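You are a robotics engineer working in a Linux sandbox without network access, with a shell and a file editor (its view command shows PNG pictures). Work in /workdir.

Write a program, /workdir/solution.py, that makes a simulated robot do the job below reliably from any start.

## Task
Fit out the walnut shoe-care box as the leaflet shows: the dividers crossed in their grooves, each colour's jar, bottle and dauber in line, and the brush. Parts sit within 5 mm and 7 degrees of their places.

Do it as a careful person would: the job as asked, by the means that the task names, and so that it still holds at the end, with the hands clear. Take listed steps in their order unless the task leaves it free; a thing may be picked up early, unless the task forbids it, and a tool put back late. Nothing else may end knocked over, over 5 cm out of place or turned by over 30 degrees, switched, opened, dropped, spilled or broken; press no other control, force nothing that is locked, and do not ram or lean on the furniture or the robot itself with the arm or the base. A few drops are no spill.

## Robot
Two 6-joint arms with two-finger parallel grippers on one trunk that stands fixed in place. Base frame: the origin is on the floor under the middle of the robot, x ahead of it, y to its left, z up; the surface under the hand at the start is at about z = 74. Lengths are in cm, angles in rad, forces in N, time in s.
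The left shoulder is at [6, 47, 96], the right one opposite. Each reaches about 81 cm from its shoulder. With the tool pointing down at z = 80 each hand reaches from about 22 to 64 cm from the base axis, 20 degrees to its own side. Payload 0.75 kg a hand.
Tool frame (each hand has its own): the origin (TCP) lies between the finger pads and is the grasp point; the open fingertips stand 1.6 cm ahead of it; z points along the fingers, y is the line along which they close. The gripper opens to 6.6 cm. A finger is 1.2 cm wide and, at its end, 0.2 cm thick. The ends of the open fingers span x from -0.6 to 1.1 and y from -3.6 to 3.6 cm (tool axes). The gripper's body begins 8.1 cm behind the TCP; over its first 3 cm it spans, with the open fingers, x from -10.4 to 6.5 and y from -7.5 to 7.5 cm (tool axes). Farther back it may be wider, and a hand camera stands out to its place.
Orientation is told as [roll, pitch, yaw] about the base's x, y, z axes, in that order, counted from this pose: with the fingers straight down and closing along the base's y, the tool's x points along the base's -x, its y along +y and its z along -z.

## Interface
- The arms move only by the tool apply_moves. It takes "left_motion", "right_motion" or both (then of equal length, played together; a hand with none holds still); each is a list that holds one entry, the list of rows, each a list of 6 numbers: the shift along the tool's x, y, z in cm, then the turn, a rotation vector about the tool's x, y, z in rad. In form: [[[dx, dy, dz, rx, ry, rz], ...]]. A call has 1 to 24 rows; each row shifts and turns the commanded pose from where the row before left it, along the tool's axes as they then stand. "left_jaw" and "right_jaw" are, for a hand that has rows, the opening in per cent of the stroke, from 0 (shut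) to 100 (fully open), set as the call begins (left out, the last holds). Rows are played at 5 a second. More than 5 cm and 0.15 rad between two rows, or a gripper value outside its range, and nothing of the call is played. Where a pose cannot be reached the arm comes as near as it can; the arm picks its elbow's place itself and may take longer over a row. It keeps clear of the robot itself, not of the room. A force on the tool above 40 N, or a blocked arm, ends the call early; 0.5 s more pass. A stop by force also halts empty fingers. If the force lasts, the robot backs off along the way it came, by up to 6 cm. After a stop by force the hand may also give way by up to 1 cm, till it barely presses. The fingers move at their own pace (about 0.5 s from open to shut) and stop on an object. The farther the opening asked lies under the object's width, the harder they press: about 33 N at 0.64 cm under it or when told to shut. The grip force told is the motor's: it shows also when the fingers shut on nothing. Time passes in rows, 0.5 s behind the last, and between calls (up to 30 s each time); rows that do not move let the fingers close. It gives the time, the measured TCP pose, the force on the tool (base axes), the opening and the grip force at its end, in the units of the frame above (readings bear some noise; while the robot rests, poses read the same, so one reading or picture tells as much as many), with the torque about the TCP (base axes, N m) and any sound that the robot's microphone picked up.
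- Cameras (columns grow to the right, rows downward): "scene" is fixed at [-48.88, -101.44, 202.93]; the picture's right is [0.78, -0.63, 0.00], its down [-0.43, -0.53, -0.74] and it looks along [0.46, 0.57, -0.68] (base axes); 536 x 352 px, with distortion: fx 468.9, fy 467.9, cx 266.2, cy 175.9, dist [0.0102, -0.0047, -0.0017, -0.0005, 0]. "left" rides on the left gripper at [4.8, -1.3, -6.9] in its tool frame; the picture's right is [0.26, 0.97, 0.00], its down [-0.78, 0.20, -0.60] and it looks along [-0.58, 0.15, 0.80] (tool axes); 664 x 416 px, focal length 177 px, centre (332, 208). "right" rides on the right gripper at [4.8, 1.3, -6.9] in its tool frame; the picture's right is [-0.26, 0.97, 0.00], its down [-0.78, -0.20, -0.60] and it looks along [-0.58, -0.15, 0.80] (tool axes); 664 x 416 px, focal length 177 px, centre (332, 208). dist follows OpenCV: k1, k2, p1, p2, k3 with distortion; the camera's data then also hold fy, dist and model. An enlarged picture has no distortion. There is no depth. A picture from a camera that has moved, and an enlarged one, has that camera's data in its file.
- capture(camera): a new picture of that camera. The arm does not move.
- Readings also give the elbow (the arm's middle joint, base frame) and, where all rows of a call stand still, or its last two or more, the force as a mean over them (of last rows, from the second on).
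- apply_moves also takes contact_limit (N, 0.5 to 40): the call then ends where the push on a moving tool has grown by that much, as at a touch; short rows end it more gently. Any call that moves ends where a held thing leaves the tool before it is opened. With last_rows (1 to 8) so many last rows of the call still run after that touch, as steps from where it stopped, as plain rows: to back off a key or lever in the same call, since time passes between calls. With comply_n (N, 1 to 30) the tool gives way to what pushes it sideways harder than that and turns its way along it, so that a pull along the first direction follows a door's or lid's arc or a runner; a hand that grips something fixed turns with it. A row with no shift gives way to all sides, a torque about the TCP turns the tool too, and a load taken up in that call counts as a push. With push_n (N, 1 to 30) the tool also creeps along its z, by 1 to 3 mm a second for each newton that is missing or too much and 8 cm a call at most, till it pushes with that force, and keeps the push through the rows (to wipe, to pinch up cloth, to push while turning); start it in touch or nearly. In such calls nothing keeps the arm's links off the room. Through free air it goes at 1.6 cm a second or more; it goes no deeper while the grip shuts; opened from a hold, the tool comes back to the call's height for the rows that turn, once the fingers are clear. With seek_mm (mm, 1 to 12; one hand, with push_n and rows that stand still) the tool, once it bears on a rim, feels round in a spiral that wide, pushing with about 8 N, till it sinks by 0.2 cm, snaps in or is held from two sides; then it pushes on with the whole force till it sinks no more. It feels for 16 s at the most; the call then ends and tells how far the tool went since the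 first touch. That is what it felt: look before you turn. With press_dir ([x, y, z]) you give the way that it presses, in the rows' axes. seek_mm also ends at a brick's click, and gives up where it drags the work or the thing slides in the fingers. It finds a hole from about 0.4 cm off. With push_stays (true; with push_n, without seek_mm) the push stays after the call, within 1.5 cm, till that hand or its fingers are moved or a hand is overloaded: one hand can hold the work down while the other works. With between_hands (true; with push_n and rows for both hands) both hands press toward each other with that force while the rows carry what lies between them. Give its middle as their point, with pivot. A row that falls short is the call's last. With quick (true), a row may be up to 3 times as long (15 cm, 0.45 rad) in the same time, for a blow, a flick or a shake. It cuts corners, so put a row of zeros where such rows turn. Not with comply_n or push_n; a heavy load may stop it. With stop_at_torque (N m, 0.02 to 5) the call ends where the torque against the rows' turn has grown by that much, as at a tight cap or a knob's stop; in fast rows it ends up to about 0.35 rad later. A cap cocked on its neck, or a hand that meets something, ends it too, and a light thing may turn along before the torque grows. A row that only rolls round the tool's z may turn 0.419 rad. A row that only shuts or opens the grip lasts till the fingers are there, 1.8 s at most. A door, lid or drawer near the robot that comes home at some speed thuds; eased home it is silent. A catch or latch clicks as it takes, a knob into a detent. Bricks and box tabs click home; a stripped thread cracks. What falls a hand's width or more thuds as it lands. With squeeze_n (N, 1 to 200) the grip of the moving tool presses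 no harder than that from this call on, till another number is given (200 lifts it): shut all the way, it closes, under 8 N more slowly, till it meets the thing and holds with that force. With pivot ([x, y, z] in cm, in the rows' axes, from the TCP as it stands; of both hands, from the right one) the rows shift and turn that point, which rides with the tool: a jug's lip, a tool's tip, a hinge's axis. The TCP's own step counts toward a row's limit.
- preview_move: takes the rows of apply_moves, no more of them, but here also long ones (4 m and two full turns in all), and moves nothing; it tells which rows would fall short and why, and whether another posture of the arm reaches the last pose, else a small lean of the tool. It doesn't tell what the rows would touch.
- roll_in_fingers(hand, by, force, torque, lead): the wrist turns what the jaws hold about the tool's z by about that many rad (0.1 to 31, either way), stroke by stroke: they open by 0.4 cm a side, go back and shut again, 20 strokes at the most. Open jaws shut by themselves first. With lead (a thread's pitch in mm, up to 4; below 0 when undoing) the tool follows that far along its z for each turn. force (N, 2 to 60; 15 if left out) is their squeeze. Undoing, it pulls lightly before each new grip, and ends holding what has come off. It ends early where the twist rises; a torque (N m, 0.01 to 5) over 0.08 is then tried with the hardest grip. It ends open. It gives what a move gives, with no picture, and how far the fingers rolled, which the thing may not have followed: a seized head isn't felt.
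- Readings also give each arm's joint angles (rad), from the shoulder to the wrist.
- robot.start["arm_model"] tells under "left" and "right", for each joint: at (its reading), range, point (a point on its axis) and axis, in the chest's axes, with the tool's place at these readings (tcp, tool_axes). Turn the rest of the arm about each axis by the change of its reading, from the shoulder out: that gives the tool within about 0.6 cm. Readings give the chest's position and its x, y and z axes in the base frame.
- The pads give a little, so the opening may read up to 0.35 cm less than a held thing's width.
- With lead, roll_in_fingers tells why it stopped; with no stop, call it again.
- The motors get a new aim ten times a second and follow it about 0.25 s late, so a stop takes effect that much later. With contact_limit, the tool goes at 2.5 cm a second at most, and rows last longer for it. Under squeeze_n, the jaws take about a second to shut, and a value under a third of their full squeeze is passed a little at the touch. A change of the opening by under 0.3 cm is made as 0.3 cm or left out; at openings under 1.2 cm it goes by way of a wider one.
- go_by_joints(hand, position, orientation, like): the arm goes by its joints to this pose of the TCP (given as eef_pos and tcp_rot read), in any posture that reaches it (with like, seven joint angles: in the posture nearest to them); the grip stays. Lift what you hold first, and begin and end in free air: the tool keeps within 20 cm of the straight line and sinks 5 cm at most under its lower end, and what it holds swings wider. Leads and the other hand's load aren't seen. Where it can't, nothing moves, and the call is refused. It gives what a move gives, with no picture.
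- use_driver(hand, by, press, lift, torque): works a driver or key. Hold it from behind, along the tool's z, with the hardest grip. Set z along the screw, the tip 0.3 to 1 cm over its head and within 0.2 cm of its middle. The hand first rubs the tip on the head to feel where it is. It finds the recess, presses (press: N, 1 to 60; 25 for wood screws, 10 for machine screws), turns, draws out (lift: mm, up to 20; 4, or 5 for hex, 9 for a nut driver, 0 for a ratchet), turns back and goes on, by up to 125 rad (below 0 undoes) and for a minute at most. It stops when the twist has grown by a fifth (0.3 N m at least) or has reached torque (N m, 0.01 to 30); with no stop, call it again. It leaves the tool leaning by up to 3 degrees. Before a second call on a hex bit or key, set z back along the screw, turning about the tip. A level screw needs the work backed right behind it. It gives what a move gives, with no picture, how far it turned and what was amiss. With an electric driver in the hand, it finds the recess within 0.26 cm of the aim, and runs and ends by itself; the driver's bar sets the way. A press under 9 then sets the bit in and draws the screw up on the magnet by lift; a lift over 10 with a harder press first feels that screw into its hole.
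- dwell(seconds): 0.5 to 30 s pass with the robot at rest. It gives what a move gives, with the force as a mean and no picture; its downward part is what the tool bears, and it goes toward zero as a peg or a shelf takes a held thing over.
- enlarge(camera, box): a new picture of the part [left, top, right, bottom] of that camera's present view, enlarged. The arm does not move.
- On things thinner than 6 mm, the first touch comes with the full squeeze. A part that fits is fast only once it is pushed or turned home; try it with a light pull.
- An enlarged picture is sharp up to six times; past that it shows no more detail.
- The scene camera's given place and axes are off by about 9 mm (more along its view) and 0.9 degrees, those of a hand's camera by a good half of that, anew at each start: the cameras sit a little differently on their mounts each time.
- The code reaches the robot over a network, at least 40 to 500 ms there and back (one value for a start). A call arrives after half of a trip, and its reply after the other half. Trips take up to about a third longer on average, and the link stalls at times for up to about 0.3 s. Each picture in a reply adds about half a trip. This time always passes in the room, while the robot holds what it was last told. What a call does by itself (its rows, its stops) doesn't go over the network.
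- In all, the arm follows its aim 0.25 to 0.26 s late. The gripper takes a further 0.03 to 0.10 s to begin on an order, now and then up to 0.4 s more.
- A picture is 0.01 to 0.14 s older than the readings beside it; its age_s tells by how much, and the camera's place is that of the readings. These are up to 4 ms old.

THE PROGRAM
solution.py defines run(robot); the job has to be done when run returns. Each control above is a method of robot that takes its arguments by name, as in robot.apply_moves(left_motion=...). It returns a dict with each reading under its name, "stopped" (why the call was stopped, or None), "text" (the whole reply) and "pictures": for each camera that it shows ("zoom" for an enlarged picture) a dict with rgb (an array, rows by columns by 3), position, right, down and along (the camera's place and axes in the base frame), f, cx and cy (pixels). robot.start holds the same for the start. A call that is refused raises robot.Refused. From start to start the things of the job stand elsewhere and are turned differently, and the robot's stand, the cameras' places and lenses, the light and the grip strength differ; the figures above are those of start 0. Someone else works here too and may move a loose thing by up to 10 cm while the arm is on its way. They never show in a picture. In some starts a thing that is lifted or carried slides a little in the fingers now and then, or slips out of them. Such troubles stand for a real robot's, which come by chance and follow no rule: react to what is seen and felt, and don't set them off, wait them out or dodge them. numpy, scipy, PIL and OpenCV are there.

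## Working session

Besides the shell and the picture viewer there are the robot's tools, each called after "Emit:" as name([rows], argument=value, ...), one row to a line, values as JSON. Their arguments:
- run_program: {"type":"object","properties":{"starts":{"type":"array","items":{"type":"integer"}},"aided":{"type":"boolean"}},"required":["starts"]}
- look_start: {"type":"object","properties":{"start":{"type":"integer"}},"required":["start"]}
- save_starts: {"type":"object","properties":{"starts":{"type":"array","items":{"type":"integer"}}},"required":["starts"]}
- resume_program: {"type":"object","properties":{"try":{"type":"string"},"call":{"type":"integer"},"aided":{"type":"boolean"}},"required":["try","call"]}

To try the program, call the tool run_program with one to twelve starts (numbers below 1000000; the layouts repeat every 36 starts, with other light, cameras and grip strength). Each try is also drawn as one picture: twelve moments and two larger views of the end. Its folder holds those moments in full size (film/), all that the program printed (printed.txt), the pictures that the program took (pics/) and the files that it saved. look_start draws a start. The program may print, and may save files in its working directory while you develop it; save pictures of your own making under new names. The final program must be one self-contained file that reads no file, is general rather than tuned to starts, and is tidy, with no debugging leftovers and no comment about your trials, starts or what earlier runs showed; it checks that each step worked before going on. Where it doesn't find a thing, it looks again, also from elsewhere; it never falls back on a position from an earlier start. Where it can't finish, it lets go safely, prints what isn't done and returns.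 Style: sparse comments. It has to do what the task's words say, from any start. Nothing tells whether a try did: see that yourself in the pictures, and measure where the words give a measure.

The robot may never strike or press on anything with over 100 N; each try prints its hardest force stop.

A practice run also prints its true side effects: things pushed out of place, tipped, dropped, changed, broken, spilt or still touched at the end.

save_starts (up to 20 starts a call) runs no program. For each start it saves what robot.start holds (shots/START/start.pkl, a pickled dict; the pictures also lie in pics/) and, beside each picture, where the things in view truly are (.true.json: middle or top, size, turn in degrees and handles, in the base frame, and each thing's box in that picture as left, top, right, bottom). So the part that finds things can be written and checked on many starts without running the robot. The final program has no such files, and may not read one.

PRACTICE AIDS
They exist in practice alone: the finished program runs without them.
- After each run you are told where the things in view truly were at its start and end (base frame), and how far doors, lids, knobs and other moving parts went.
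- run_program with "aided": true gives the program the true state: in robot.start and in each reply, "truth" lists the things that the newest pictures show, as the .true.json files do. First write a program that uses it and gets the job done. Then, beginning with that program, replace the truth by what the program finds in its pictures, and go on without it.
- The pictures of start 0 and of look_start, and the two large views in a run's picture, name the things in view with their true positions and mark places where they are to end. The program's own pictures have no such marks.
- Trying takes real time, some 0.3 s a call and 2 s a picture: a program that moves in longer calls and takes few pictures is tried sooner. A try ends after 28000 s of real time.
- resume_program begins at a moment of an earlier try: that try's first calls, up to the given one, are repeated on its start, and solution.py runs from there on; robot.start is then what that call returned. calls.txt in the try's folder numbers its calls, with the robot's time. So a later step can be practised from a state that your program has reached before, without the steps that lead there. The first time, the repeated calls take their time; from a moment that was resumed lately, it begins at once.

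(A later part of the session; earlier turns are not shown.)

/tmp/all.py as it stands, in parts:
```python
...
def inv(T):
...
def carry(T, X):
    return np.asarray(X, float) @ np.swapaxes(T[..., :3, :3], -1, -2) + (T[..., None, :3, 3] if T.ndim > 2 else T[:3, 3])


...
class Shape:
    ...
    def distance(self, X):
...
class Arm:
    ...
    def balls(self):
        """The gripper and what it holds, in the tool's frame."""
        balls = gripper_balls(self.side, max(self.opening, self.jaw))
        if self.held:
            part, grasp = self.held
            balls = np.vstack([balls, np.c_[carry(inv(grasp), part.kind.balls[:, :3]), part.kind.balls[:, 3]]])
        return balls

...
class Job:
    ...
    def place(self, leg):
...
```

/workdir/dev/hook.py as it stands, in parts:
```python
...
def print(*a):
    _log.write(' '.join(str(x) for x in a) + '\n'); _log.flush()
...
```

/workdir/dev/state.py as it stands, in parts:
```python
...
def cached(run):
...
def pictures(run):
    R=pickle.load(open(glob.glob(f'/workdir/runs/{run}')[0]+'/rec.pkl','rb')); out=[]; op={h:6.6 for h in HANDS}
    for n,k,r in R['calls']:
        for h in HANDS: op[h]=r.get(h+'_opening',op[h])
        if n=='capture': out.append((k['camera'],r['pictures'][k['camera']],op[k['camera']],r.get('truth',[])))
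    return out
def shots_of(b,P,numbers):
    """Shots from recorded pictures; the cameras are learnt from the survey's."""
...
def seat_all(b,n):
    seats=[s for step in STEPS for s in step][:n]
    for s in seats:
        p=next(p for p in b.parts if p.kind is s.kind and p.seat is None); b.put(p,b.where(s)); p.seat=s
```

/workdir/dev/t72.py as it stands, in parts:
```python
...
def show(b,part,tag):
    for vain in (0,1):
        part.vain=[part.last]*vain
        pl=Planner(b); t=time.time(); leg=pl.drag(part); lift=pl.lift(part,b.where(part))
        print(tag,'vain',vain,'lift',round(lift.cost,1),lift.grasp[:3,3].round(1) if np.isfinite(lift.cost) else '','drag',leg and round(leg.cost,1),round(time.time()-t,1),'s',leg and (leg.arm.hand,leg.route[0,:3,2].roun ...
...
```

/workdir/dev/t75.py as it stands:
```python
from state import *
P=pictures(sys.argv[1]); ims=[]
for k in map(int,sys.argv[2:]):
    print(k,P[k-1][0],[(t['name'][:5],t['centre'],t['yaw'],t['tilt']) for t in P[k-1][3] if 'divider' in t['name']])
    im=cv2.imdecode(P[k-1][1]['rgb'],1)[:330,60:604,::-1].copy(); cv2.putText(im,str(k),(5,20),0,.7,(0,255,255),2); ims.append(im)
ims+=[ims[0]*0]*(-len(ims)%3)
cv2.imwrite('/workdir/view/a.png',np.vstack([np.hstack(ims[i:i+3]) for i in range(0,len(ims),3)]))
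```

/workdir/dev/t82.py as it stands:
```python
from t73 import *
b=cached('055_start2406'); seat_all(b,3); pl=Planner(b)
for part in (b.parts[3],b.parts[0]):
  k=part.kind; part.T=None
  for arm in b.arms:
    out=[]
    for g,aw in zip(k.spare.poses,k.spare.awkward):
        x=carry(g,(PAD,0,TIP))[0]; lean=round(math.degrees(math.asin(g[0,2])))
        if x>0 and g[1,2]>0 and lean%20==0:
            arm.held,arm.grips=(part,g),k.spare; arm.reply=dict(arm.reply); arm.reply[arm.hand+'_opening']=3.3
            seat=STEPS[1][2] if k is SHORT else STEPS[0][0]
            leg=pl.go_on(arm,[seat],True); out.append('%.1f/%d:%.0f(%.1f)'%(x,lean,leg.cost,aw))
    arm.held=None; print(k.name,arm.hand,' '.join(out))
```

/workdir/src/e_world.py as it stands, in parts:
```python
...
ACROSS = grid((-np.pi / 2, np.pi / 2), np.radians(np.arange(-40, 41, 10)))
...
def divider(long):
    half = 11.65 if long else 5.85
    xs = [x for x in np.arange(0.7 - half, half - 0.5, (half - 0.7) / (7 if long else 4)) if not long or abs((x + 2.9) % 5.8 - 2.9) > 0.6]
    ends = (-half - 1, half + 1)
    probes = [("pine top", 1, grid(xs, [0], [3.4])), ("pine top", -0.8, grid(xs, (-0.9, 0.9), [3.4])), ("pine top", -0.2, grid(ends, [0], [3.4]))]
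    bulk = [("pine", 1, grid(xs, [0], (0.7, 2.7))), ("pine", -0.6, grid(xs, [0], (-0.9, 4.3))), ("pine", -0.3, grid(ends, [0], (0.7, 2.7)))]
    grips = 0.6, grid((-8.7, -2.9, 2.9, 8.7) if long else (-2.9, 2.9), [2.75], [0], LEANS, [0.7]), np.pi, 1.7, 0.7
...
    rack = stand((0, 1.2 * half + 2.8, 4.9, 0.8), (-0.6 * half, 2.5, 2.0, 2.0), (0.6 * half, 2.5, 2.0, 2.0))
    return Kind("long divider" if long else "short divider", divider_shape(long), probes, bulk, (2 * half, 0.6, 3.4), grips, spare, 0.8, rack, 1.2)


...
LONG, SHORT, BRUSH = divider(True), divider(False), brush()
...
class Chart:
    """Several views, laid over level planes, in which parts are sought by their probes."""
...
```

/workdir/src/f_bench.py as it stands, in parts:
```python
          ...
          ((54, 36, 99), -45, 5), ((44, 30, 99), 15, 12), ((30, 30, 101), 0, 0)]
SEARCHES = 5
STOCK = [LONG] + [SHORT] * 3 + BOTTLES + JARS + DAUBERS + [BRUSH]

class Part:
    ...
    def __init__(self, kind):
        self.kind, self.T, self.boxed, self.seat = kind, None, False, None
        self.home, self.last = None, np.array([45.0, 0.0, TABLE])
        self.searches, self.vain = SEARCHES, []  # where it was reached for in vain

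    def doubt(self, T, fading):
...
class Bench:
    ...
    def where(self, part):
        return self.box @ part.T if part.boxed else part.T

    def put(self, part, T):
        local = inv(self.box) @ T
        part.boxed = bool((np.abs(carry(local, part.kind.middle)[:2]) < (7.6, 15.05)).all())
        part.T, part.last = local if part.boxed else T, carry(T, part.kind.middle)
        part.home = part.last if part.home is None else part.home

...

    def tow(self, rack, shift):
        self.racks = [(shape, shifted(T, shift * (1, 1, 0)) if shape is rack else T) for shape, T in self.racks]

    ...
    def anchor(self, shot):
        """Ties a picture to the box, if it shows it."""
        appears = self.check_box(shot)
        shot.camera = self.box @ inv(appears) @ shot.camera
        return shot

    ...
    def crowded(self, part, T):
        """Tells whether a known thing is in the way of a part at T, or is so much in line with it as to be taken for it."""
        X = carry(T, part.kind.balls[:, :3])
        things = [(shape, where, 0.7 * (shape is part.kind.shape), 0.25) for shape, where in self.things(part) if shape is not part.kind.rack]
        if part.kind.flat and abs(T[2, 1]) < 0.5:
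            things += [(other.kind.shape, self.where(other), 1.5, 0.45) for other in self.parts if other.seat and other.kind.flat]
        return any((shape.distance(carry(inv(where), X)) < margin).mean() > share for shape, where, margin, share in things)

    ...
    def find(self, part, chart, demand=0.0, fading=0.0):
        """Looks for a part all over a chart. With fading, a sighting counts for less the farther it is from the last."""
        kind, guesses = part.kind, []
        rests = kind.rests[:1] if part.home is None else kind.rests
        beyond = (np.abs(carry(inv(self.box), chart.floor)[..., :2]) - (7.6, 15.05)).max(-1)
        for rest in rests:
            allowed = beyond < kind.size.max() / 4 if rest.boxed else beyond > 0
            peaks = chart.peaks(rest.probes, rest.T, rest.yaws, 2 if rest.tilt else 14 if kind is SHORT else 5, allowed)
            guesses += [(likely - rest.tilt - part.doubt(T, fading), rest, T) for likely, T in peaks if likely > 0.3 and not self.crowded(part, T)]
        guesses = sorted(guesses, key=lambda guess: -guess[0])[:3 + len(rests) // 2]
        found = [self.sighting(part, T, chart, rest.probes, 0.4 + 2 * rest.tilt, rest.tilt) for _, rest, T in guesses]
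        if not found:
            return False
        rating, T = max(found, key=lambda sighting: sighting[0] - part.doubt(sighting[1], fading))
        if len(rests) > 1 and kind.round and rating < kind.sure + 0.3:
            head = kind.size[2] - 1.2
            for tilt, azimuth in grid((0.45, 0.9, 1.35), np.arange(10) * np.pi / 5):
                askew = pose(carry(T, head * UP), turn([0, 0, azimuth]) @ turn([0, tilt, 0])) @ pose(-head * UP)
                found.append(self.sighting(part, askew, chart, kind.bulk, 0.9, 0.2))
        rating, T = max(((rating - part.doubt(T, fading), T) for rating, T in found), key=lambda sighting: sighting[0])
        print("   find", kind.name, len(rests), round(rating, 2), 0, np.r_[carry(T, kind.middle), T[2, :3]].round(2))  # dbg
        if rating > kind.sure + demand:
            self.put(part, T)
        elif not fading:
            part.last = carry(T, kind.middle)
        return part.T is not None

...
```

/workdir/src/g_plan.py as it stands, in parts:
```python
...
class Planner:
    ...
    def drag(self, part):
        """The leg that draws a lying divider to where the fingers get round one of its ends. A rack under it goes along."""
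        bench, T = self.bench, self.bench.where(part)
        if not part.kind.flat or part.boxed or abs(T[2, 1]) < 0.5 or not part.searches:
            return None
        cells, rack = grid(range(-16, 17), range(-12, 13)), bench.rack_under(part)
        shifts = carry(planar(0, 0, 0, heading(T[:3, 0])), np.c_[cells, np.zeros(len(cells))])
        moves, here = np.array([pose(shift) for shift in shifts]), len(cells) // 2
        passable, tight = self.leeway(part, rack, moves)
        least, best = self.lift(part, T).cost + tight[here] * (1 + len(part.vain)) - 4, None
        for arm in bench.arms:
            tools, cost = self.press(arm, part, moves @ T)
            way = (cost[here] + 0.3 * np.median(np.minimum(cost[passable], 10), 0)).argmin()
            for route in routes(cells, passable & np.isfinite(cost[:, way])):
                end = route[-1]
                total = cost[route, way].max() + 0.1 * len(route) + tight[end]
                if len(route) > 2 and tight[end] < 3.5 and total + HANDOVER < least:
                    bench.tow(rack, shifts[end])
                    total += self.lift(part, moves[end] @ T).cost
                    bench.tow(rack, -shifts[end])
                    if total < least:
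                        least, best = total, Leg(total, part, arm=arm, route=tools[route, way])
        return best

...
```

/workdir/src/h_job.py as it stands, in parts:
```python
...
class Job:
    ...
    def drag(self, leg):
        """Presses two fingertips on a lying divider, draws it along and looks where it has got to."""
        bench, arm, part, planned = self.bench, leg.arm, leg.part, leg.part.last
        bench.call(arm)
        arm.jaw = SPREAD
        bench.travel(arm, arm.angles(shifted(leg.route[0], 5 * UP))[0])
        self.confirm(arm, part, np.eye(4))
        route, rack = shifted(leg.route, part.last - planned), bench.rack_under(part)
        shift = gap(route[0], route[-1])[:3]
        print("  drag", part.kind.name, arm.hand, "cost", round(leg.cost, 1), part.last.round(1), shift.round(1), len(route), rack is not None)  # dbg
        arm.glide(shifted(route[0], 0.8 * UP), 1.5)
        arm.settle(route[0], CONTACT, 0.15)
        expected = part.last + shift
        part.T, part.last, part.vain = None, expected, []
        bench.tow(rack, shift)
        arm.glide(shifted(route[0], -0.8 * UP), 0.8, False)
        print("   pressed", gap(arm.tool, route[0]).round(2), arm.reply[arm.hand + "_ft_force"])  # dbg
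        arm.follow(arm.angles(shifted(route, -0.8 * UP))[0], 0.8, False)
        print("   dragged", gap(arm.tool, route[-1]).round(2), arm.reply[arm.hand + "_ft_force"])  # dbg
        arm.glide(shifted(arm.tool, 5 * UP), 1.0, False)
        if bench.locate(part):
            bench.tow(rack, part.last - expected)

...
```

Emit:
run_program(starts=[2406,2419,2421,2422,2423,2424], aided=true)

```text
start 2406: the program ran to its end; ended at 1064 s after 393 calls; force stops 0; side effects: none; picture: runs/057_start2406/film.png
truly, at the start (base frame, cm): walnut shoe-care box middle [41.9, -12.5, 76.2], turned -89.0 degrees; long divider middle [26.4, -14.8, 76.5], turned -91.0 degrees; short divider middle [36.3, -32.9, 76.5], turned -26.0 degrees; short divider middle [34.5, -36.7, 76.5], turned -26.0 degrees; short divider middle [32.6, -40.5, 76.5], turned -26.0 degrees; black polish jar middle [47.2, 11.1, 76.6], turned -132.0 degrees; black tint bottle middle [55.2, -2.4, 78.2], turned -87.0 degrees; black dauber middle [60.9, -39.2, 79.8], turned -65.0 degrees; brown polish jar middle [24.6, 3.4, 76.6], turned -22.0 degrees; brown tint bottle middle [55.4, 13.5, 78.2], turned -40.0 degrees; brown dauber middle [53.3, -42.8, 79.8], turned -65.0 degrees; red polish jar middle [55.3, 5.4, 76.6], turned -50.0 degrees; red tint bottle middle [28.9, 14.3, 78.2], turned 179.0 degrees; red dauber middle [49.5, -44.6, 79.8], turned -65.0 degrees; blue polish jar middle [36.8, 10.0, 76.6], turned -67.0 degrees; blue tint bottle middle [60.7, -16.5, 78.2], turned 81.0 degrees
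truly, at the end (base frame, cm): walnut shoe-care box middle [44.8, -11.7, 76.2], turned -92.0 degrees; long divider middle [43.8, -8.9, 76.7], turned 88.0 degrees; short divider middle [44.0, -3.1, 76.7], turned 178.0 degrees; short divider middle [43.6, -14.7, 76.7], turned -2.0 degrees; short divider middle [43.8, -9.0, 76.7], turned 178.0 degrees; black polish jar middle [47.2, 11.1, 76.6], turned -132.0 degrees; black tint bottle middle [55.2, -2.4, 78.2], turned -87.0 degrees; black dauber middle [60.9, -39.2, 79.8], turned -65.0 degrees; brown polish jar middle [24.6, 3.4, 76.6], turned -22.0 degrees; brown tint bottle middle [55.4, 13.5, 78.2], turned -40.0 degrees; brown dauber middle [53.3, -42.8, 79.8], turned -65.0 degrees; red polish jar middle [55.3, 5.4, 76.6], turned -50.0 degrees; red tint bottle middle [28.9, 14.3, 78.2], turned 179.0 degrees; red dauber middle [49.5, -44.6, 79.8], turned -65.0 degrees; blue polish jar middle [36.8, 10.0, 76.6], turned -67.0 degrees; blue tint bottle middle [60.7, -16.5, 78.2], turned 81.0 degrees

start 2419: the program ran to its end; ended at 641 s after 263 calls; force stops 0; side effects: none; picture: runs/057_start2419/film.png
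truly, at the start (base frame, cm): walnut shoe-care box middle [49.5, -2.4, 76.2], turned -87.0 degrees; long divider middle [33.4, -6.3, 76.5], turned -102.0 degrees; short divider middle [38.9, -23.7, 76.5], turned -21.0 degrees; short divider middle [37.4, -27.7, 76.5], turned -21.0 degrees; short divider middle [35.9, -31.6, 76.5], turned -21.0 degrees; black polish jar middle [52.4, 20.3, 76.6], turned -84.0 degrees; black tint bottle middle [41.1, 30.1, 78.2], turned 111.0 degrees; black dauber middle [61.1, -35.0, 79.8], turned -88.0 degrees; brown polish jar middle [30.8, 13.5, 76.6], turned -79.0 degrees; brown tint bottle middle [51.5, 30.2, 78.2], turned 159.0 degrees; brown dauber middle [52.7, -35.3, 79.8], turned -88.0 degrees; red polish jar middle [62.9, -5.3, 76.6], turned 168.0 degrees; red tint bottle middle [62.6, 20.5, 78.2], turned 61.0 degrees; red dauber middle [48.5, -35.5, 79.8], turned -88.0 degrees; blue polish jar middle [44.8, 18.3, 76.6], turned -48.0 degrees; blue tint bottle middle [32.1, 25.1, 78.2], turned 96.0 degrees
truly, at the end (base frame, cm): walnut shoe-care box middle [50.0, -2.5, 76.2], turned -86.0 degrees; long divider middle [48.8, 0.1, 76.7], turned -86.0 degrees; short divider middle [48.4, 5.9, 76.7], turned -177.0 degrees; short divider middle [49.1, -5.6, 76.7], turned 4.0 degrees; short divider middle [48.8, 0.2, 76.7], turned 3.0 degrees; black polish jar middle [52.4, 20.3, 76.6], turned -84.0 degrees; black tint bottle middle [41.1, 30.1, 78.2], turned 111.0 degrees; black dauber middle [61.1, -35.0, 79.8], turned -88.0 degrees; brown polish jar middle [30.8, 13.5, 76.6], turned -79.0 degrees; brown tint bottle middle [51.5, 30.2, 78.2], turned 159.0 degrees; brown dauber middle [52.7, -35.3, 79.8], turned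 -88.0 degrees; red polish jar middle [62.9, -5.3, 76.6], turned 168.0 degrees; red tint bottle middle [62.6, 20.5, 78.2], turned 61.0 degrees; red dauber middle [48.5, -35.5, 79.8], turned -88.0 degrees; blue polish jar middle [44.8, 18.3, 76.6], turned -48.0 degrees; blue tint bottle middle [32.1, 25.1, 78.2], turned 96.0 degrees

start 2421: the program ran to its end; ended at 1043 s after 413 calls; force stops 1, the hardest at 44 N; side effects: none; picture: runs/057_start2421/film.png
truly, at the start (base frame, cm): walnut shoe-care box middle [40.5, -13.6, 76.2], turned -90.0 degrees; long divider middle [27.3, -15.9, 76.5], turned -88.0 degrees; short divider middle [31.2, -33.6, 76.5], turned -2.0 degrees; short divider middle [31.1, -37.8, 76.5], turned -2.0 degrees; short divider middle [31.0, -42.0, 76.5], turned -2.0 degrees; black polish jar middle [51.5, 11.8, 76.6], turned -26.0 degrees; black tint bottle middle [30.9, 9.4, 78.2], turned -177.0 degrees; black dauber middle [53.2, -40.8, 79.8], turned -86.0 degrees; brown polish jar middle [43.9, 8.9, 76.6], turned 167.0 degrees; brown tint bottle middle [55.2, 4.4, 78.2], turned 80.0 degrees; brown dauber middle [44.9, -41.4, 79.8], turned -86.0 degrees; red polish jar middle [62.5, 20.5, 76.6], turned -49.0 degrees; red tint bottle middle [25.1, 20.9, 78.2], turned 14.0 degrees; red dauber middle [40.7, -41.7, 79.8], turned -86.0 degrees; blue polish jar middle [55.0, -3.9, 76.6], turned -162.0 degrees; blue tint bottle middle [39.4, 17.7, 78.2], turned 36.0 degrees
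truly, at the end (base frame, cm): walnut shoe-care box middle [40.8, -13.5, 76.2], turned -90.0 degrees; long divider middle [39.7, -10.8, 76.7], turned -90.0 degrees; short divider middle [29.2, -16.0, 74.3], turned 96.0 degrees; short divider middle [39.6, -16.5, 76.7], turned 0.0 degrees; short divider middle [39.7, -10.7, 76.7], turned 0.0 degrees; black tint bottle middle [30.9, 9.4, 78.2], turned -177.0 degrees; black dauber middle [53.2, -40.8, 79.8], turned -86.0 degrees; brown polish jar middle [43.9, 8.9, 76.6], turned 167.0 degrees; brown dauber middle [44.9, -41.4, 79.8], turned -86.0 degrees; red polish jar middle [62.5, 20.5, 76.6], turned -49.0 degrees; red tint bottle middle [25.1, 20.9, 78.2], turned 14.0 degrees; red dauber middle [40.7, -41.7, 79.8], turned -86.0 degrees; blue tint bottle middle [39.4, 17.7, 78.2], turned 36.0 degrees; blue dauber middle [49.0, -41.1, 79.8], turned -86.0 degrees; buffing brush middle [57.1, -25.0, 76.5], turned 14.0 degrees; upturned box bag middle [45.1, 52.5, 81.6], turned -90.0 degrees

start 2422: the program ran to its end; ended at 418 s after 169 calls; force stops 0; side effects: none; picture: runs/057_start2422/film.png
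truly, at the start (base frame, cm): walnut shoe-care box middle [52.7, -11.5, 76.2], turned -90.0 degrees; long divider middle [39.1, -15.8, 76.5], turned -82.0 degrees; short divider middle [39.2, -33.8, 76.5], turned 16.0 degrees; short divider middle [40.4, -37.9, 76.5], turned 16.0 degrees; short divider middle [41.6, -41.9, 76.5], turned 16.0 degrees; black polish jar middle [66.1, -20.2, 76.6], turned 80.0 degrees; black tint bottle middle [44.9, 14.5, 78.2], turned -58.0 degrees; black dauber middle [65.8, -44.2, 79.8], turned -90.0 degrees; brown polish jar middle [36.6, 9.8, 76.6], turned 14.0 degrees; brown tint bottle middle [64.8, 2.0, 78.2], turned 97.0 degrees; brown dauber middle [57.4, -44.3, 79.8], turned -90.0 degrees; red polish jar middle [67.4, -12.4, 76.6], turned -92.0 degrees; red tint bottle middle [37.8, 27.4, 78.2], turned 169.0 degrees; red dauber middle [53.2, -44.3, 79.8], turned -90.0 degrees; blue polish jar middle [71.3, 20.4, 76.6], turned -64.0 degrees; blue tint bottle middle [53.2, 13.6, 78.2], turned 41.0 degrees
truly, at the end (base frame, cm): walnut shoe-care box middle [52.8, -11.5, 76.2], turned -90.0 degrees; long divider middle [43.0, -17.5, 74.3], turned -88.0 degrees; short divider middle [39.2, -33.8, 76.5], turned 16.0 degrees; short divider middle [40.4, -37.9, 76.5], turned 16.0 degrees; short divider middle [41.6, -41.9, 76.5], turned 16.0 degrees; black polish jar middle [66.1, -20.2, 76.6], turned 80.0 degrees; black tint bottle middle [44.9, 14.5, 78.2], turned -58.0 degrees; black dauber middle [65.8, -44.2, 79.8], turned -90.0 degrees; brown polish jar middle [36.6, 9.8, 76.6], turned 14.0 degrees; brown tint bottle middle [64.8, 2.0, 78.2], turned 97.0 degrees; brown dauber middle [57.4, -44.3, 79.8], turned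 -90.0 degrees; red polish jar middle [67.4, -12.4, 76.6], turned -92.0 degrees; red tint bottle middle [37.8, 27.4, 78.2], turned 169.0 degrees; red dauber middle [53.2, -44.3, 79.8], turned -90.0 degrees; blue tint bottle middle [53.2, 13.6, 78.2], turned 41.0 degrees; blue dauber middle [61.6, -44.3, 79.8], turned -90.0 degrees

start 2423: the program ran to its end; ended at 672 s after 279 calls; force stops 0; side effects: none; picture: runs/057_start2423/film.png
truly, at the start (base frame, cm): walnut shoe-care box middle [47.1, 5.4, 76.2], turned -92.0 degrees; long divider middle [31.2, 3.3, 76.5], turned -98.0 degrees; short divider middle [35.6, -16.8, 76.5], turned 2.0 degrees; short divider middle [35.7, -21.0, 76.5], turned 2.0 degrees; short divider middle [35.8, -25.2, 76.5], turned 2.0 degrees; black polish jar middle [59.4, 32.0, 76.6], turned -62.0 degrees; black tint bottle middle [35.1, 35.9, 78.2], turned 72.0 degrees; black dauber middle [59.6, -23.4, 79.8], turned -94.0 degrees; brown polish jar middle [32.5, 47.0, 76.6], turned -132.0 degrees; brown tint bottle middle [59.6, 42.6, 78.2], turned 159.0 degrees; brown dauber middle [51.2, -22.8, 79.8], turned -94.0 degrees; red polish jar middle [62.6, 1.1, 76.6], turned -69.0 degrees; red tint bottle middle [31.5, 27.0, 78.2], turned -136.0 degrees; red dauber middle [47.0, -22.5, 79.8], turned -94.0 degrees; blue polish jar middle [49.9, 27.8, 76.6], turned -75.0 degrees; blue tint bottle middle [48.4, 38.2, 78.2], turned 134.0 degrees
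truly, at the end (base frame, cm): walnut shoe-care box middle [47.5, 5.7, 76.2], turned -93.0 degrees; long divider middle [46.6, 8.5, 76.7], turned -92.0 degrees; short divider middle [46.8, 14.3, 76.7], turned -3.0 degrees; short divider middle [46.3, 2.7, 76.7], turned -3.0 degrees; short divider middle [46.6, 8.4, 76.7], turned -3.0 degrees; black polish jar middle [59.4, 32.0, 76.6], turned -62.0 degrees; black tint bottle middle [35.1, 35.9, 78.2], turned 72.0 degrees; black dauber middle [59.6, -23.4, 79.8], turned -94.0 degrees; brown polish jar middle [32.5, 47.0, 76.6], turned -132.0 degrees; brown tint bottle middle [59.6, 42.6, 78.2], turned 159.0 degrees; brown dauber middle [51.2, -22.8, 79.8], turned -94.0 degrees; red polish jar middle [62.6, 1.1, 76.6], turned -69.0 degrees; red tint bottle middle [31.5, 27.0, 78.2], turned -136.0 degrees; blue polish jar middle [49.9, 27.8, 76.6], turned -75.0 degrees; blue tint bottle middle [48.4, 38.2, 78.2], turned 134.0 degrees; blue dauber middle [55.4, -23.1, 79.8], turned -94.0 degrees

start 2424: the program ran to its end; ended at 726 s after 305 calls; force stops 0; side effects: none; picture: runs/057_start2424/film.png
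truly, at the start (base frame, cm): walnut shoe-care box middle [42.9, -3.7, 76.2], turned -86.0 degrees; long divider middle [27.1, -4.4, 76.5], turned -105.0 degrees; short divider middle [35.8, -26.6, 76.5], turned -35.0 degrees; short divider middle [33.4, -30.0, 76.5], turned -35.0 degrees; short divider middle [30.9, -33.5, 76.5], turned -35.0 degrees; black polish jar middle [44.0, 22.6, 76.6], turned -99.0 degrees; black tint bottle middle [34.0, 29.9, 78.2], turned 93.0 degrees; black dauber middle [59.0, -31.4, 79.8], turned -81.0 degrees; brown polish jar middle [26.1, 13.6, 76.6], turned 104.0 degrees; brown tint bottle middle [58.9, 30.1, 78.2], turned 69.0 degrees; brown dauber middle [50.7, -32.8, 79.8], turned -81.0 degrees; red polish jar middle [57.6, 11.8, 76.6], turned 143.0 degrees; red tint bottle middle [25.7, 29.0, 78.2], turned -122.0 degrees; red dauber middle [46.5, -33.4, 79.8], turned -81.0 degrees; blue polish jar middle [33.8, 19.4, 76.6], turned -76.0 degrees; blue tint bottle middle [51.3, 25.6, 78.2], turned -78.0 degrees
truly, at the end (base frame, cm): walnut shoe-care box middle [43.0, -3.6, 76.2], turned -86.0 degrees; long divider middle [41.8, -1.0, 76.7], turned 94.0 degrees; short divider middle [41.3, 4.8, 76.7], turned -176.0 degrees; short divider middle [42.1, -6.8, 76.7], turned 4.0 degrees; short divider middle [41.8, -0.9, 76.7], turned -177.0 degrees; black polish jar middle [44.0, 22.6, 76.6], turned -99.0 degrees; black tint bottle middle [34.0, 29.9, 78.2], turned 93.0 degrees; black dauber middle [59.0, -31.4, 79.8], turned -81.0 degrees; brown polish jar middle [26.1, 13.6, 76.6], turned 104.0 degrees; brown tint bottle middle [58.9, 30.1, 78.2], turned 69.0 degrees; brown dauber middle [50.7, -32.8, 79.8], turned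 -81.0 degrees; red polish jar middle [57.6, 11.8, 76.6], turned 143.0 degrees; red tint bottle middle [25.7, 29.0, 78.2], turned -122.0 degrees; red dauber middle [46.5, -33.4, 79.8], turned -81.0 degrees; blue polish jar middle [33.8, 19.4, 76.6], turned -76.0 degrees; blue tint bottle middle [51.3, 25.6, 78.2], turned -78.0 degrees
```

```bash
cd /workdir && f(){ grep -v "box fit\|\[call\|work\|hover\|inspect\|  down\|lifted\|held \[\|^Recovering\|pressed\|dragged\|true before" runs/$1/log.txt | cut -c1-130 | awk 'NR>17' ; }; echo == 2422; f 057_start2422 | tail -26; echo == 2421; f 057_start2421 | tail -30
```

```text
== 2422
  confirm long divider right score 0.54 off [ 0.15  0.04 -0.22 -0.03  0.   -0.02]
  drag long divider right cost 17.1 [ 42.1 -14.8  74.3] [-2.1  1.9  0. ] 3 True
   find long divider 28 1.74 0 [ 40.3  -13.19  74.81  -0.01   0.97  -0.26]
   true after [('long ', [41.1, -13.5, 74.8], -88.0, 106), ('short', [39.2, -33.8, 76.5], 16.0, 0), ('short', [40.4, -37.9, 76.5],
  confirm long divider right score 0.6 off [0.04 0.06 0.03 0.   0.02 0.  ]
  drag long divider right cost 17.7 [ 40.3 -13.1  74.8] [ 0.2 -5.   0. ] 6 True
   find long divider 28 1.8 0 [ 40.47 -17.55  74.76   0.    -0.96  -0.28]
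   true after [('long ', [41.2, -17.9, 74.7], -88.0, 107), ('short', [39.2, -33.8, 76.5], 16.0, 0), ('short', [40.4, -37.9, 76.5],
  pick long divider right lean -20 cost 18.6  spare
  confirm long divider right score 0.77 off [-0.03  0.02 -0.09  0.   -0.    0.  ]
   opening 0.0 [-0.053 -0.059  0.036 -0.004  0.004 -0.004]
MISHAP the fingers missed the long divider opening 0.0 [ 41.4 -28.   76.4]
  pick long divider right lean 30 cost 19.8  spare
  confirm long divider right score 0.68 off [ 0.58  0.04 -0.37  0.01 -0.11  0.02]
   opening 0.0 [-0.17  -0.077 -0.064  0.001 -0.    -0.   ]
MISHAP the fingers missed the long divider opening 0.0 [ 42.2 -27.8  76.4]
   find long divider 28 1.77 0 [ 40.43 -17.33  74.28  -0.     1.     0.09]
  pick long divider right lean 20 cost 19.8  spare
  confirm long divider right score 0.73 off [ 0.02  0.17 -0.    0.01  0.05 -0.  ]
   opening 0.0 [-0.015  0.043 -0.469 -0.002 -0.002  0.   ]
MISHAP the fingers missed the long divider opening 0.0 [ 40.3 -27.3  76.4]
  pick long divider right lean 10 cost 20.9  spare
  confirm long divider right score 0.82 off [ 0.71 -0.14 -0.01  0.    0.01  0.1 ]
   STOP 165 stopped in row 2 (right hand): the held thing left the tool; the commanded pose is now the measured one
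MISHAP stopped in row 2 (right hand): the held thing left the tool; the commanded pose is now the measured one opening 0.0 [40.6 -
Not in place: long divider, short divider, short divider, short divider, black jar, brown jar, red jar, blue jar, black bottle, br
== 2421
   find short divider 28 1.23 0 [ 25.76 -55.85  74.21   0.04   1.    -0.01]
   find short divider 28 0.73 0 [ 49.5  -66.02  74.6   -0.06  -0.98   0.2 ]
   find short divider 28 0.72 0 [ 49.29 -66.    74.45  -0.     0.95  -0.31]
   find short divider 28 0.7 0 [ 49.32 -66.    74.45  -0.     0.95  -0.31]
   find short divider 28 1.0 0 [ 25.79 -55.84  74.4    0.01   1.    -0.01]
  pick short divider right lean 0 cost 0.5  
  confirm short divider right score 0.56 off [-0.02 -0.15 -0.    0.    0.    0.  ]
   opening 0.49 [-0.049 -0.072 -0.054  0.002 -0.    -0.004]
  placed short divider [ 0.    0.06  0.06 -0.   -0.    0.  ]
   find short divider 28 1.18 0 [ 25.75 -55.88  74.24   0.04   1.    -0.02]
   find short divider 28 1.16 0 [ 25.76 -55.87  74.19   0.04   1.     0.  ]
   find short divider 28 0.71 0 [ 48.14 -65.93  75.1    0.04  -0.82   0.57]
   find short divider 28 0.57 0 [ 32.84 -38.37  74.36   0.02   0.71   0.7 ]
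   find short divider 28 0.65 0 [ 47.05 -65.84  75.43   0.02  -0.82   0.57]
   find short divider 28 1.0 0 [ 25.76 -55.87  74.19   0.04  -1.     0.  ]
   find short divider 28 1.22 0 [ 25.78 -55.89  74.28   0.04   1.    -0.02]
   find short divider 28 1.18 0 [ 25.77 -55.87  74.18   0.04   1.    -0.01]
  confirm short divider right score 0.47 off [ 3.56 -0.22  0.48  0.03  3.13  0.16]
MISHAP something has moved opening 5.8 [ 26.7 -55.9  81.1]
  pick short divider right lean 40 cost 17.8  spare
  confirm short divider right score 0.41 off [-0.26 -0.09 -0.55 -0.02 -0.01 -0.01]
   STOP 360 stopped in row 5 (right hand): the force on the tool passed its limit at 44 N (the readings are from after the stop); 
MISHAP stopped in row 5 (right hand): the force on the tool passed its limit at 44 N (the readings are from after the stop); the c
   find short divider 28 0.75 0 [ 29.97 -57.31  76.7    0.07   0.46   0.89]
   find short divider 28 0.47 0 [ 25.97 -55.95  75.93  -0.23  -0.76  -0.61]
   find short divider 28 0.69 0 [ 48.68 -57.14  74.85   0.01   0.99   0.12]
   find short divider 28 0.66 0 [ 49.74 -65.84  74.46  -0.01  -0.94   0.33]
   find short divider 28 0.69 0 [ 47.21 -43.39  76.45   0.     0.     1.  ]
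   find short divider 28 0.58 0 [ 25.78 -55.56  74.02   0.06  -1.    -0.  ]
Not in place: short divider, black jar, brown jar, red jar, blue jar, black bottle, brown bottle, red bottle, blue bottle, black d
```

```bash
cd /workdir && f(){ grep -v "box fit\|work\|hover\|inspect\|  down\|lifted\|held \[\|^Recovering\|pressed\|dragged\|true before" runs/$1/log.txt | cut -c1-130 | awk '/DROP short/{p=1} p' ; }; f 057_start2421 | head -24; grep -B1 -A3 "confirm long" runs/057_start2422/log.txt | grep picture | tr '\n' ' '
```

```text
DROP short divider 0.1 [ 29.8 -15.8  78.4]
MISHAP dropped opening 3.82 [ 30.7 -12.6  80.1]
   [call 152 picture 42]
   [call 155 picture 43]
   [call 159 picture 44]
   find short divider 28 1.04 0 [37.98 -5.49 79.71 -0.04 -0.5  -0.86]
   [call 161 picture 45]
   find short divider 28 0.88 0 [37.47 -4.57 79.37 -0.01  0.81  0.59]
   [call 163 picture 46]
   find short divider 28 1.18 0 [ 29.56 -38.99  75.35   0.     0.     1.  ]
   [call 166 picture 47]
   find short divider 28 0.92 0 [ 37.47 -16.55  79.33   0.01   0.81  -0.58]
   [call 168 picture 48]
   find short divider 28 1.04 0 [38.83 -4.33 76.48  0.09 -0.69 -0.72]
   [call 172 picture 49]
   [call 174 picture 50]
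   [call 176 picture 51]
   [call 178 picture 52]
   [call 180 picture 53]
   [call 182 picture 54]
   [call 185 picture 55]
   [call 187 picture 56]
   [call 189 picture 57]
   [call 191 picture 58]
   [call 60 picture 22]    [call 81 picture 27] 
```

```bash
cd /workdir/dev && grep -n "picture\|  pick\|  drag " ../runs/057_start2422/log.txt | tail -22 | cut -c1-40 | tr '\n' ' ' | sed 's/  */ /g'; python3 t75.py 057_start2421 42 43 44 45 46 47 2>&1 | cut -c1-260 | head -2; cp ../view/a.png ../view/b.png; python3 t75.py 057_start2422 36 37 41 42 2>&1 | cut -c1-70; python3 - <<'E'
import cv2,numpy as np
cv2.imwrite('/workdir/view/a.png',np.vstack([cv2.imread('/workdir/view/b.png'),cv2.imread('/workdir/view/a.png')]))
E
```

```text
81: [call 86 picture 29] 85: [call 88 picture 30] 88: drag long divider right cost 17.1 [ 91: [call 94 picture 31] 93: [call 96 picture 32] 95: [call 99 picture 33] 100: [call 101 picture 34] 103: drag long divider right cost 17.7 106: [call 107 picture 35] 108: [call 109 picture 36] 110: [call 112 picture 37] 114: pick long divider right lean -20 c 115: [call 116 picture 38] 122: pick long divider right lean 30 co 123: [call 126 picture 39] 130: [call 135 picture 40] 132: [call 137 picture 41] 134: [call 140 picture 42] 137: pick long divider right lean 20 co 138: [call 143 picture 43] 145: pick long divider right lean 10 co 146: [call 157 picture 44] 42 right [('long ', [39.7, -10.7, 76.7], -90.0, 0), ('short', [29.2, -16.0, 74.3], 96.0, 90), ('short', [31.1, -37.8, 76.5], -1.0, 0), ('short', [31.0, -42.0, 76.5], -1.0, 0)]
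43 right [('long ', [39.7, -10.7, 76.7], -90.0, 0), ('short', [29.2, -16.0, 74.3], 96.0, 90), ('short', [31.1, -37.8, 76.5], -1.0, 0), ('short', [31.0, -42.0, 76.5], -1.0, 0)]
36 right [('long ', [41.2, -17.9, 74.7], -88.0, 107), ('short', [39.2,
37 right [('long ', [41.2, -17.9, 74.7], -88.0, 107), ('short', [39.2,
41 right [('long ', [41.2, -17.6, 74.3], -91.0, 90), ('short', [39.2, 
42 right [('long ', [41.2, -17.6, 74.3], -91.0, 90), ('short', [39.2, 
```

View /workdir/view/a.png

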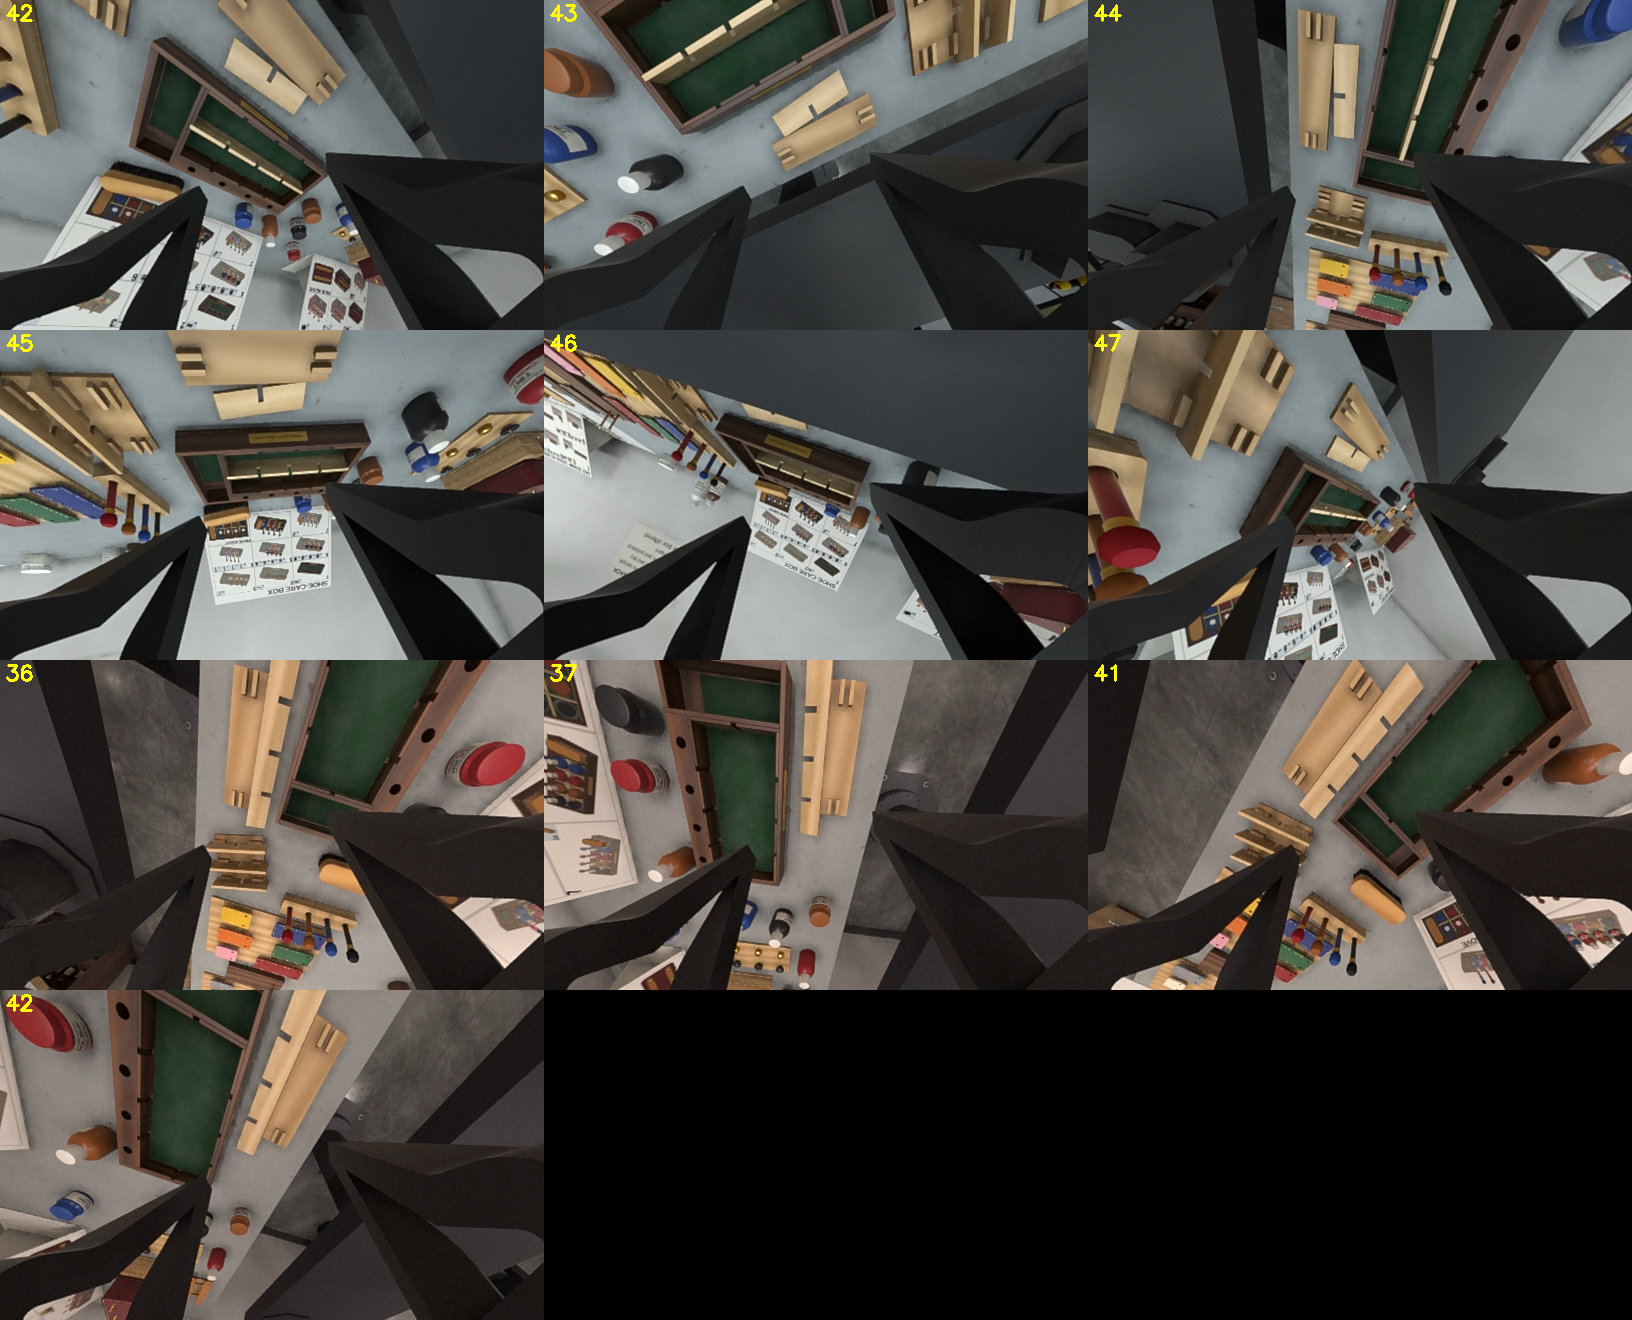

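```bash
cd /workdir && python3 - <<'E'
p='src/e_world.py'; s=open(p).read()
s=s.replace('''    spots = (-11, -9.8, -3.5, 3.5, 9.8, 11) if long else (-5.3, -4.6, -3.5, -1.2, 1.2, 3.5, 4.6, 5.3)
    spare = 3.4, [(x, 1.7, cant, lean, 0.2 - abs(math.tan(lean)) / 2) for x in spots for cant, lean in ACROSS], np.pi, 1.0, 0.72
''','''    spots = (-10.8, -9.5, -3.5, 3.5, 9.5, 10.8) if long else (-5.2, -3.5, -1.3, 1.3, 3.5, 5.2)
    ways = [(x + np.sign(lean) / 2, 1.7, cant, lean, 0.2 - abs(math.tan(lean)) / 2) for x in spots for cant, lean in ACROSS]
    spare = 3.4, ways, np.pi, 1.0, 0.72
''')
open(p,'w').write(s)
p='src/f_bench.py'; s=open(p).read()
s=s.replace('''        things = [(shape, where, 0.7 * (shape is part.kind.shape), 0.25) for shape, where in self.things(part) if shape is not part.kind.rack]
''','''        holders = (LONG.rack, SHORT.rack) if part.kind.flat else (part.kind.rack,)
        things = [(shape, where, 0.7 * (shape is part.kind.shape), 0.25) for shape, where in self.things(part) if shape not in holders]
''')
s=s.replace('''            self.put(part, T)
        elif not fading:
''','''            self.put(part, T)
            self.forget_racks(part)
        elif not fading:
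''')
s=s.replace('''    def tow(self, rack, shift):
''','''    def forget_racks(self, part):
        """A rack has been pushed away if a divider lies in its place."""
        X = carry(self.where(part), part.kind.balls[:, :3])
        self.racks = [(shape, T) for shape, T in self.racks if not part.kind.flat or (shape.distance(carry(inv(T), X)) < -0.1).mean() < 0.25]

    def tow(self, rack, shift):
''')
open(p,'w').write(s)
E
./build.sh dev/hook.py dev/drop3.py dev/main_exp.py; cd dev; python3 t82.py | cut -c1-330; cat > t83.py <<'E'
from state import *
import sys
run=sys.argv[1]; b=cached(run); P=pictures(run); b.first=shots_of(b,P,range(1,21)); seat_all(b,1)
part=b.parts[1]; part.T=None; part.last=np.array([29.8,-15.8,78.4])
shots=[b.anchor(s) for s in shots_of(b,P,(42,43,44))]
print(b.find(part,Chart(shots,part.last[:2]-21,part.last[:2]+21),0.225,0.01),len(b.racks))
from t72 import show
show(b,part,'')
E
python3 t83.py 057_start2421
```

```text
short divider left 0.9/-40:14(0.5) 0.8/-20:14(0.5) 1.3/0:14(0.1) 1.8/20:15(0.1) 1.7/40:15(0.1) 3.1/-40:14(0.9) 3.0/-20:14(0.9) 3.5/0:14(0.5) 4.0/20:14(0.6) 3.9/40:16(0.6) 4.8/-40:14(1.4) 4.7/-20:14(1.4) 5.2/0:14(1.1) 5.7/20:14(1.3) 5.6/40:15(1.3)
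short divider right 0.9/-40:18(0.5) 0.8/-20:18(0.5) 1.3/0:18(0.1) 1.8/20:19(0.1) 1.7/40:19(0.1) 3.1/-40:18(0.9) 3.0/-20:18(0.9) 3.5/0:18(0.5) 4.0/20:18(0.6) 3.9/40:22(0.6) 4.8/-40:18(1.4) 4.7/-20:18(1.4) 5.2/0:18(1.1) 5.7/20:18(1.3) 5.6/40:19(1.3)
long divider left 3.1/-40:14(0.9) 3.0/-20:14(0.9) 3.5/0:14(0.5) 4.0/20:14(0.6) 3.9/40:16(0.6) 9.1/-40:14(3.7) 9.0/-20:14(3.7) 9.5/0:14(3.6) 10.0/20:14(4.0) 9.9/40:14(4.0) 10.4/-40:14(4.7) 10.3/-20:14(4.7) 10.8/0:14(4.7) 11.3/20:14(5.1) 11.2/40:14(5.1)
long divider right 3.1/-40:15(0.9) 3.0/-20:14(0.9) 3.5/0:14(0.5) 4.0/20:14(0.6) 3.9/40:16(0.6) 9.1/-40:15(3.7) 9.0/-20:14(3.7) 9.5/0:14(3.6) 10.0/20:14(4.0) 9.9/40:14(4.0) 10.4/-40:15(4.7) 10.3/-20:14(4.7) 10.8/0:14(4.7) 11.3/20:14(5.1) 11.2/40:14(5.1)
   box fit 0.74 0.72 858 [ 0.164  0.042 -0.027 -0.002  0.    -0.004]
   box fit 0.7 0.69 380 [-0.035 -0.163  0.038 -0.001 -0.001 -0.   ]
   box fit 0.62 0.6 524 [ 0.182  0.08   0.029  0.005 -0.003 -0.001]
   find short divider 28 1.95 0 [ 28.12 -16.04  74.42  -0.     1.    -0.05]
True 7
 vain 0 lift 16.4 [-4.7 -1.5  1.7] drag None 1.2 s None
 vain 1 lift 16.4 [-4.7 -1.5  1.7] drag None 1.2 s None
```

```bash
cd /workdir && python3 - <<'E'
p='src/f_bench.py'; s=open(p).read()
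s=s.replace('''        self.searches, self.vain = SEARCHES, []  # where it was reached for in vain
''','''        self.searches, self.drags = SEARCHES, DRAGS  # how many are left
        self.vain = []  # where it was reached for in vain
''').replace("SEARCHES = 5\n","SEARCHES, DRAGS = 5, 4\n")
open(p,'w').write(s)
p='src/g_plan.py'; s=open(p).read()
s=s.replace("abs(T[2, 1]) < 0.5 or not part.searches:","abs(T[2, 1]) < 0.5 or not part.drags:")
open(p,'w').write(s)
p='src/h_job.py'; s=open(p).read()
s=s.replace('''        part.T, part.last, part.vain = None, expected, []
''','''        part.T, part.last, part.vain = None, expected, []
        part.searches, part.drags = SEARCHES, part.drags - 1
''')
open(p,'w').write(s)
E
./build.sh dev/hook.py dev/drop3.py dev/main_exp.py
```

```text
(no output)
```

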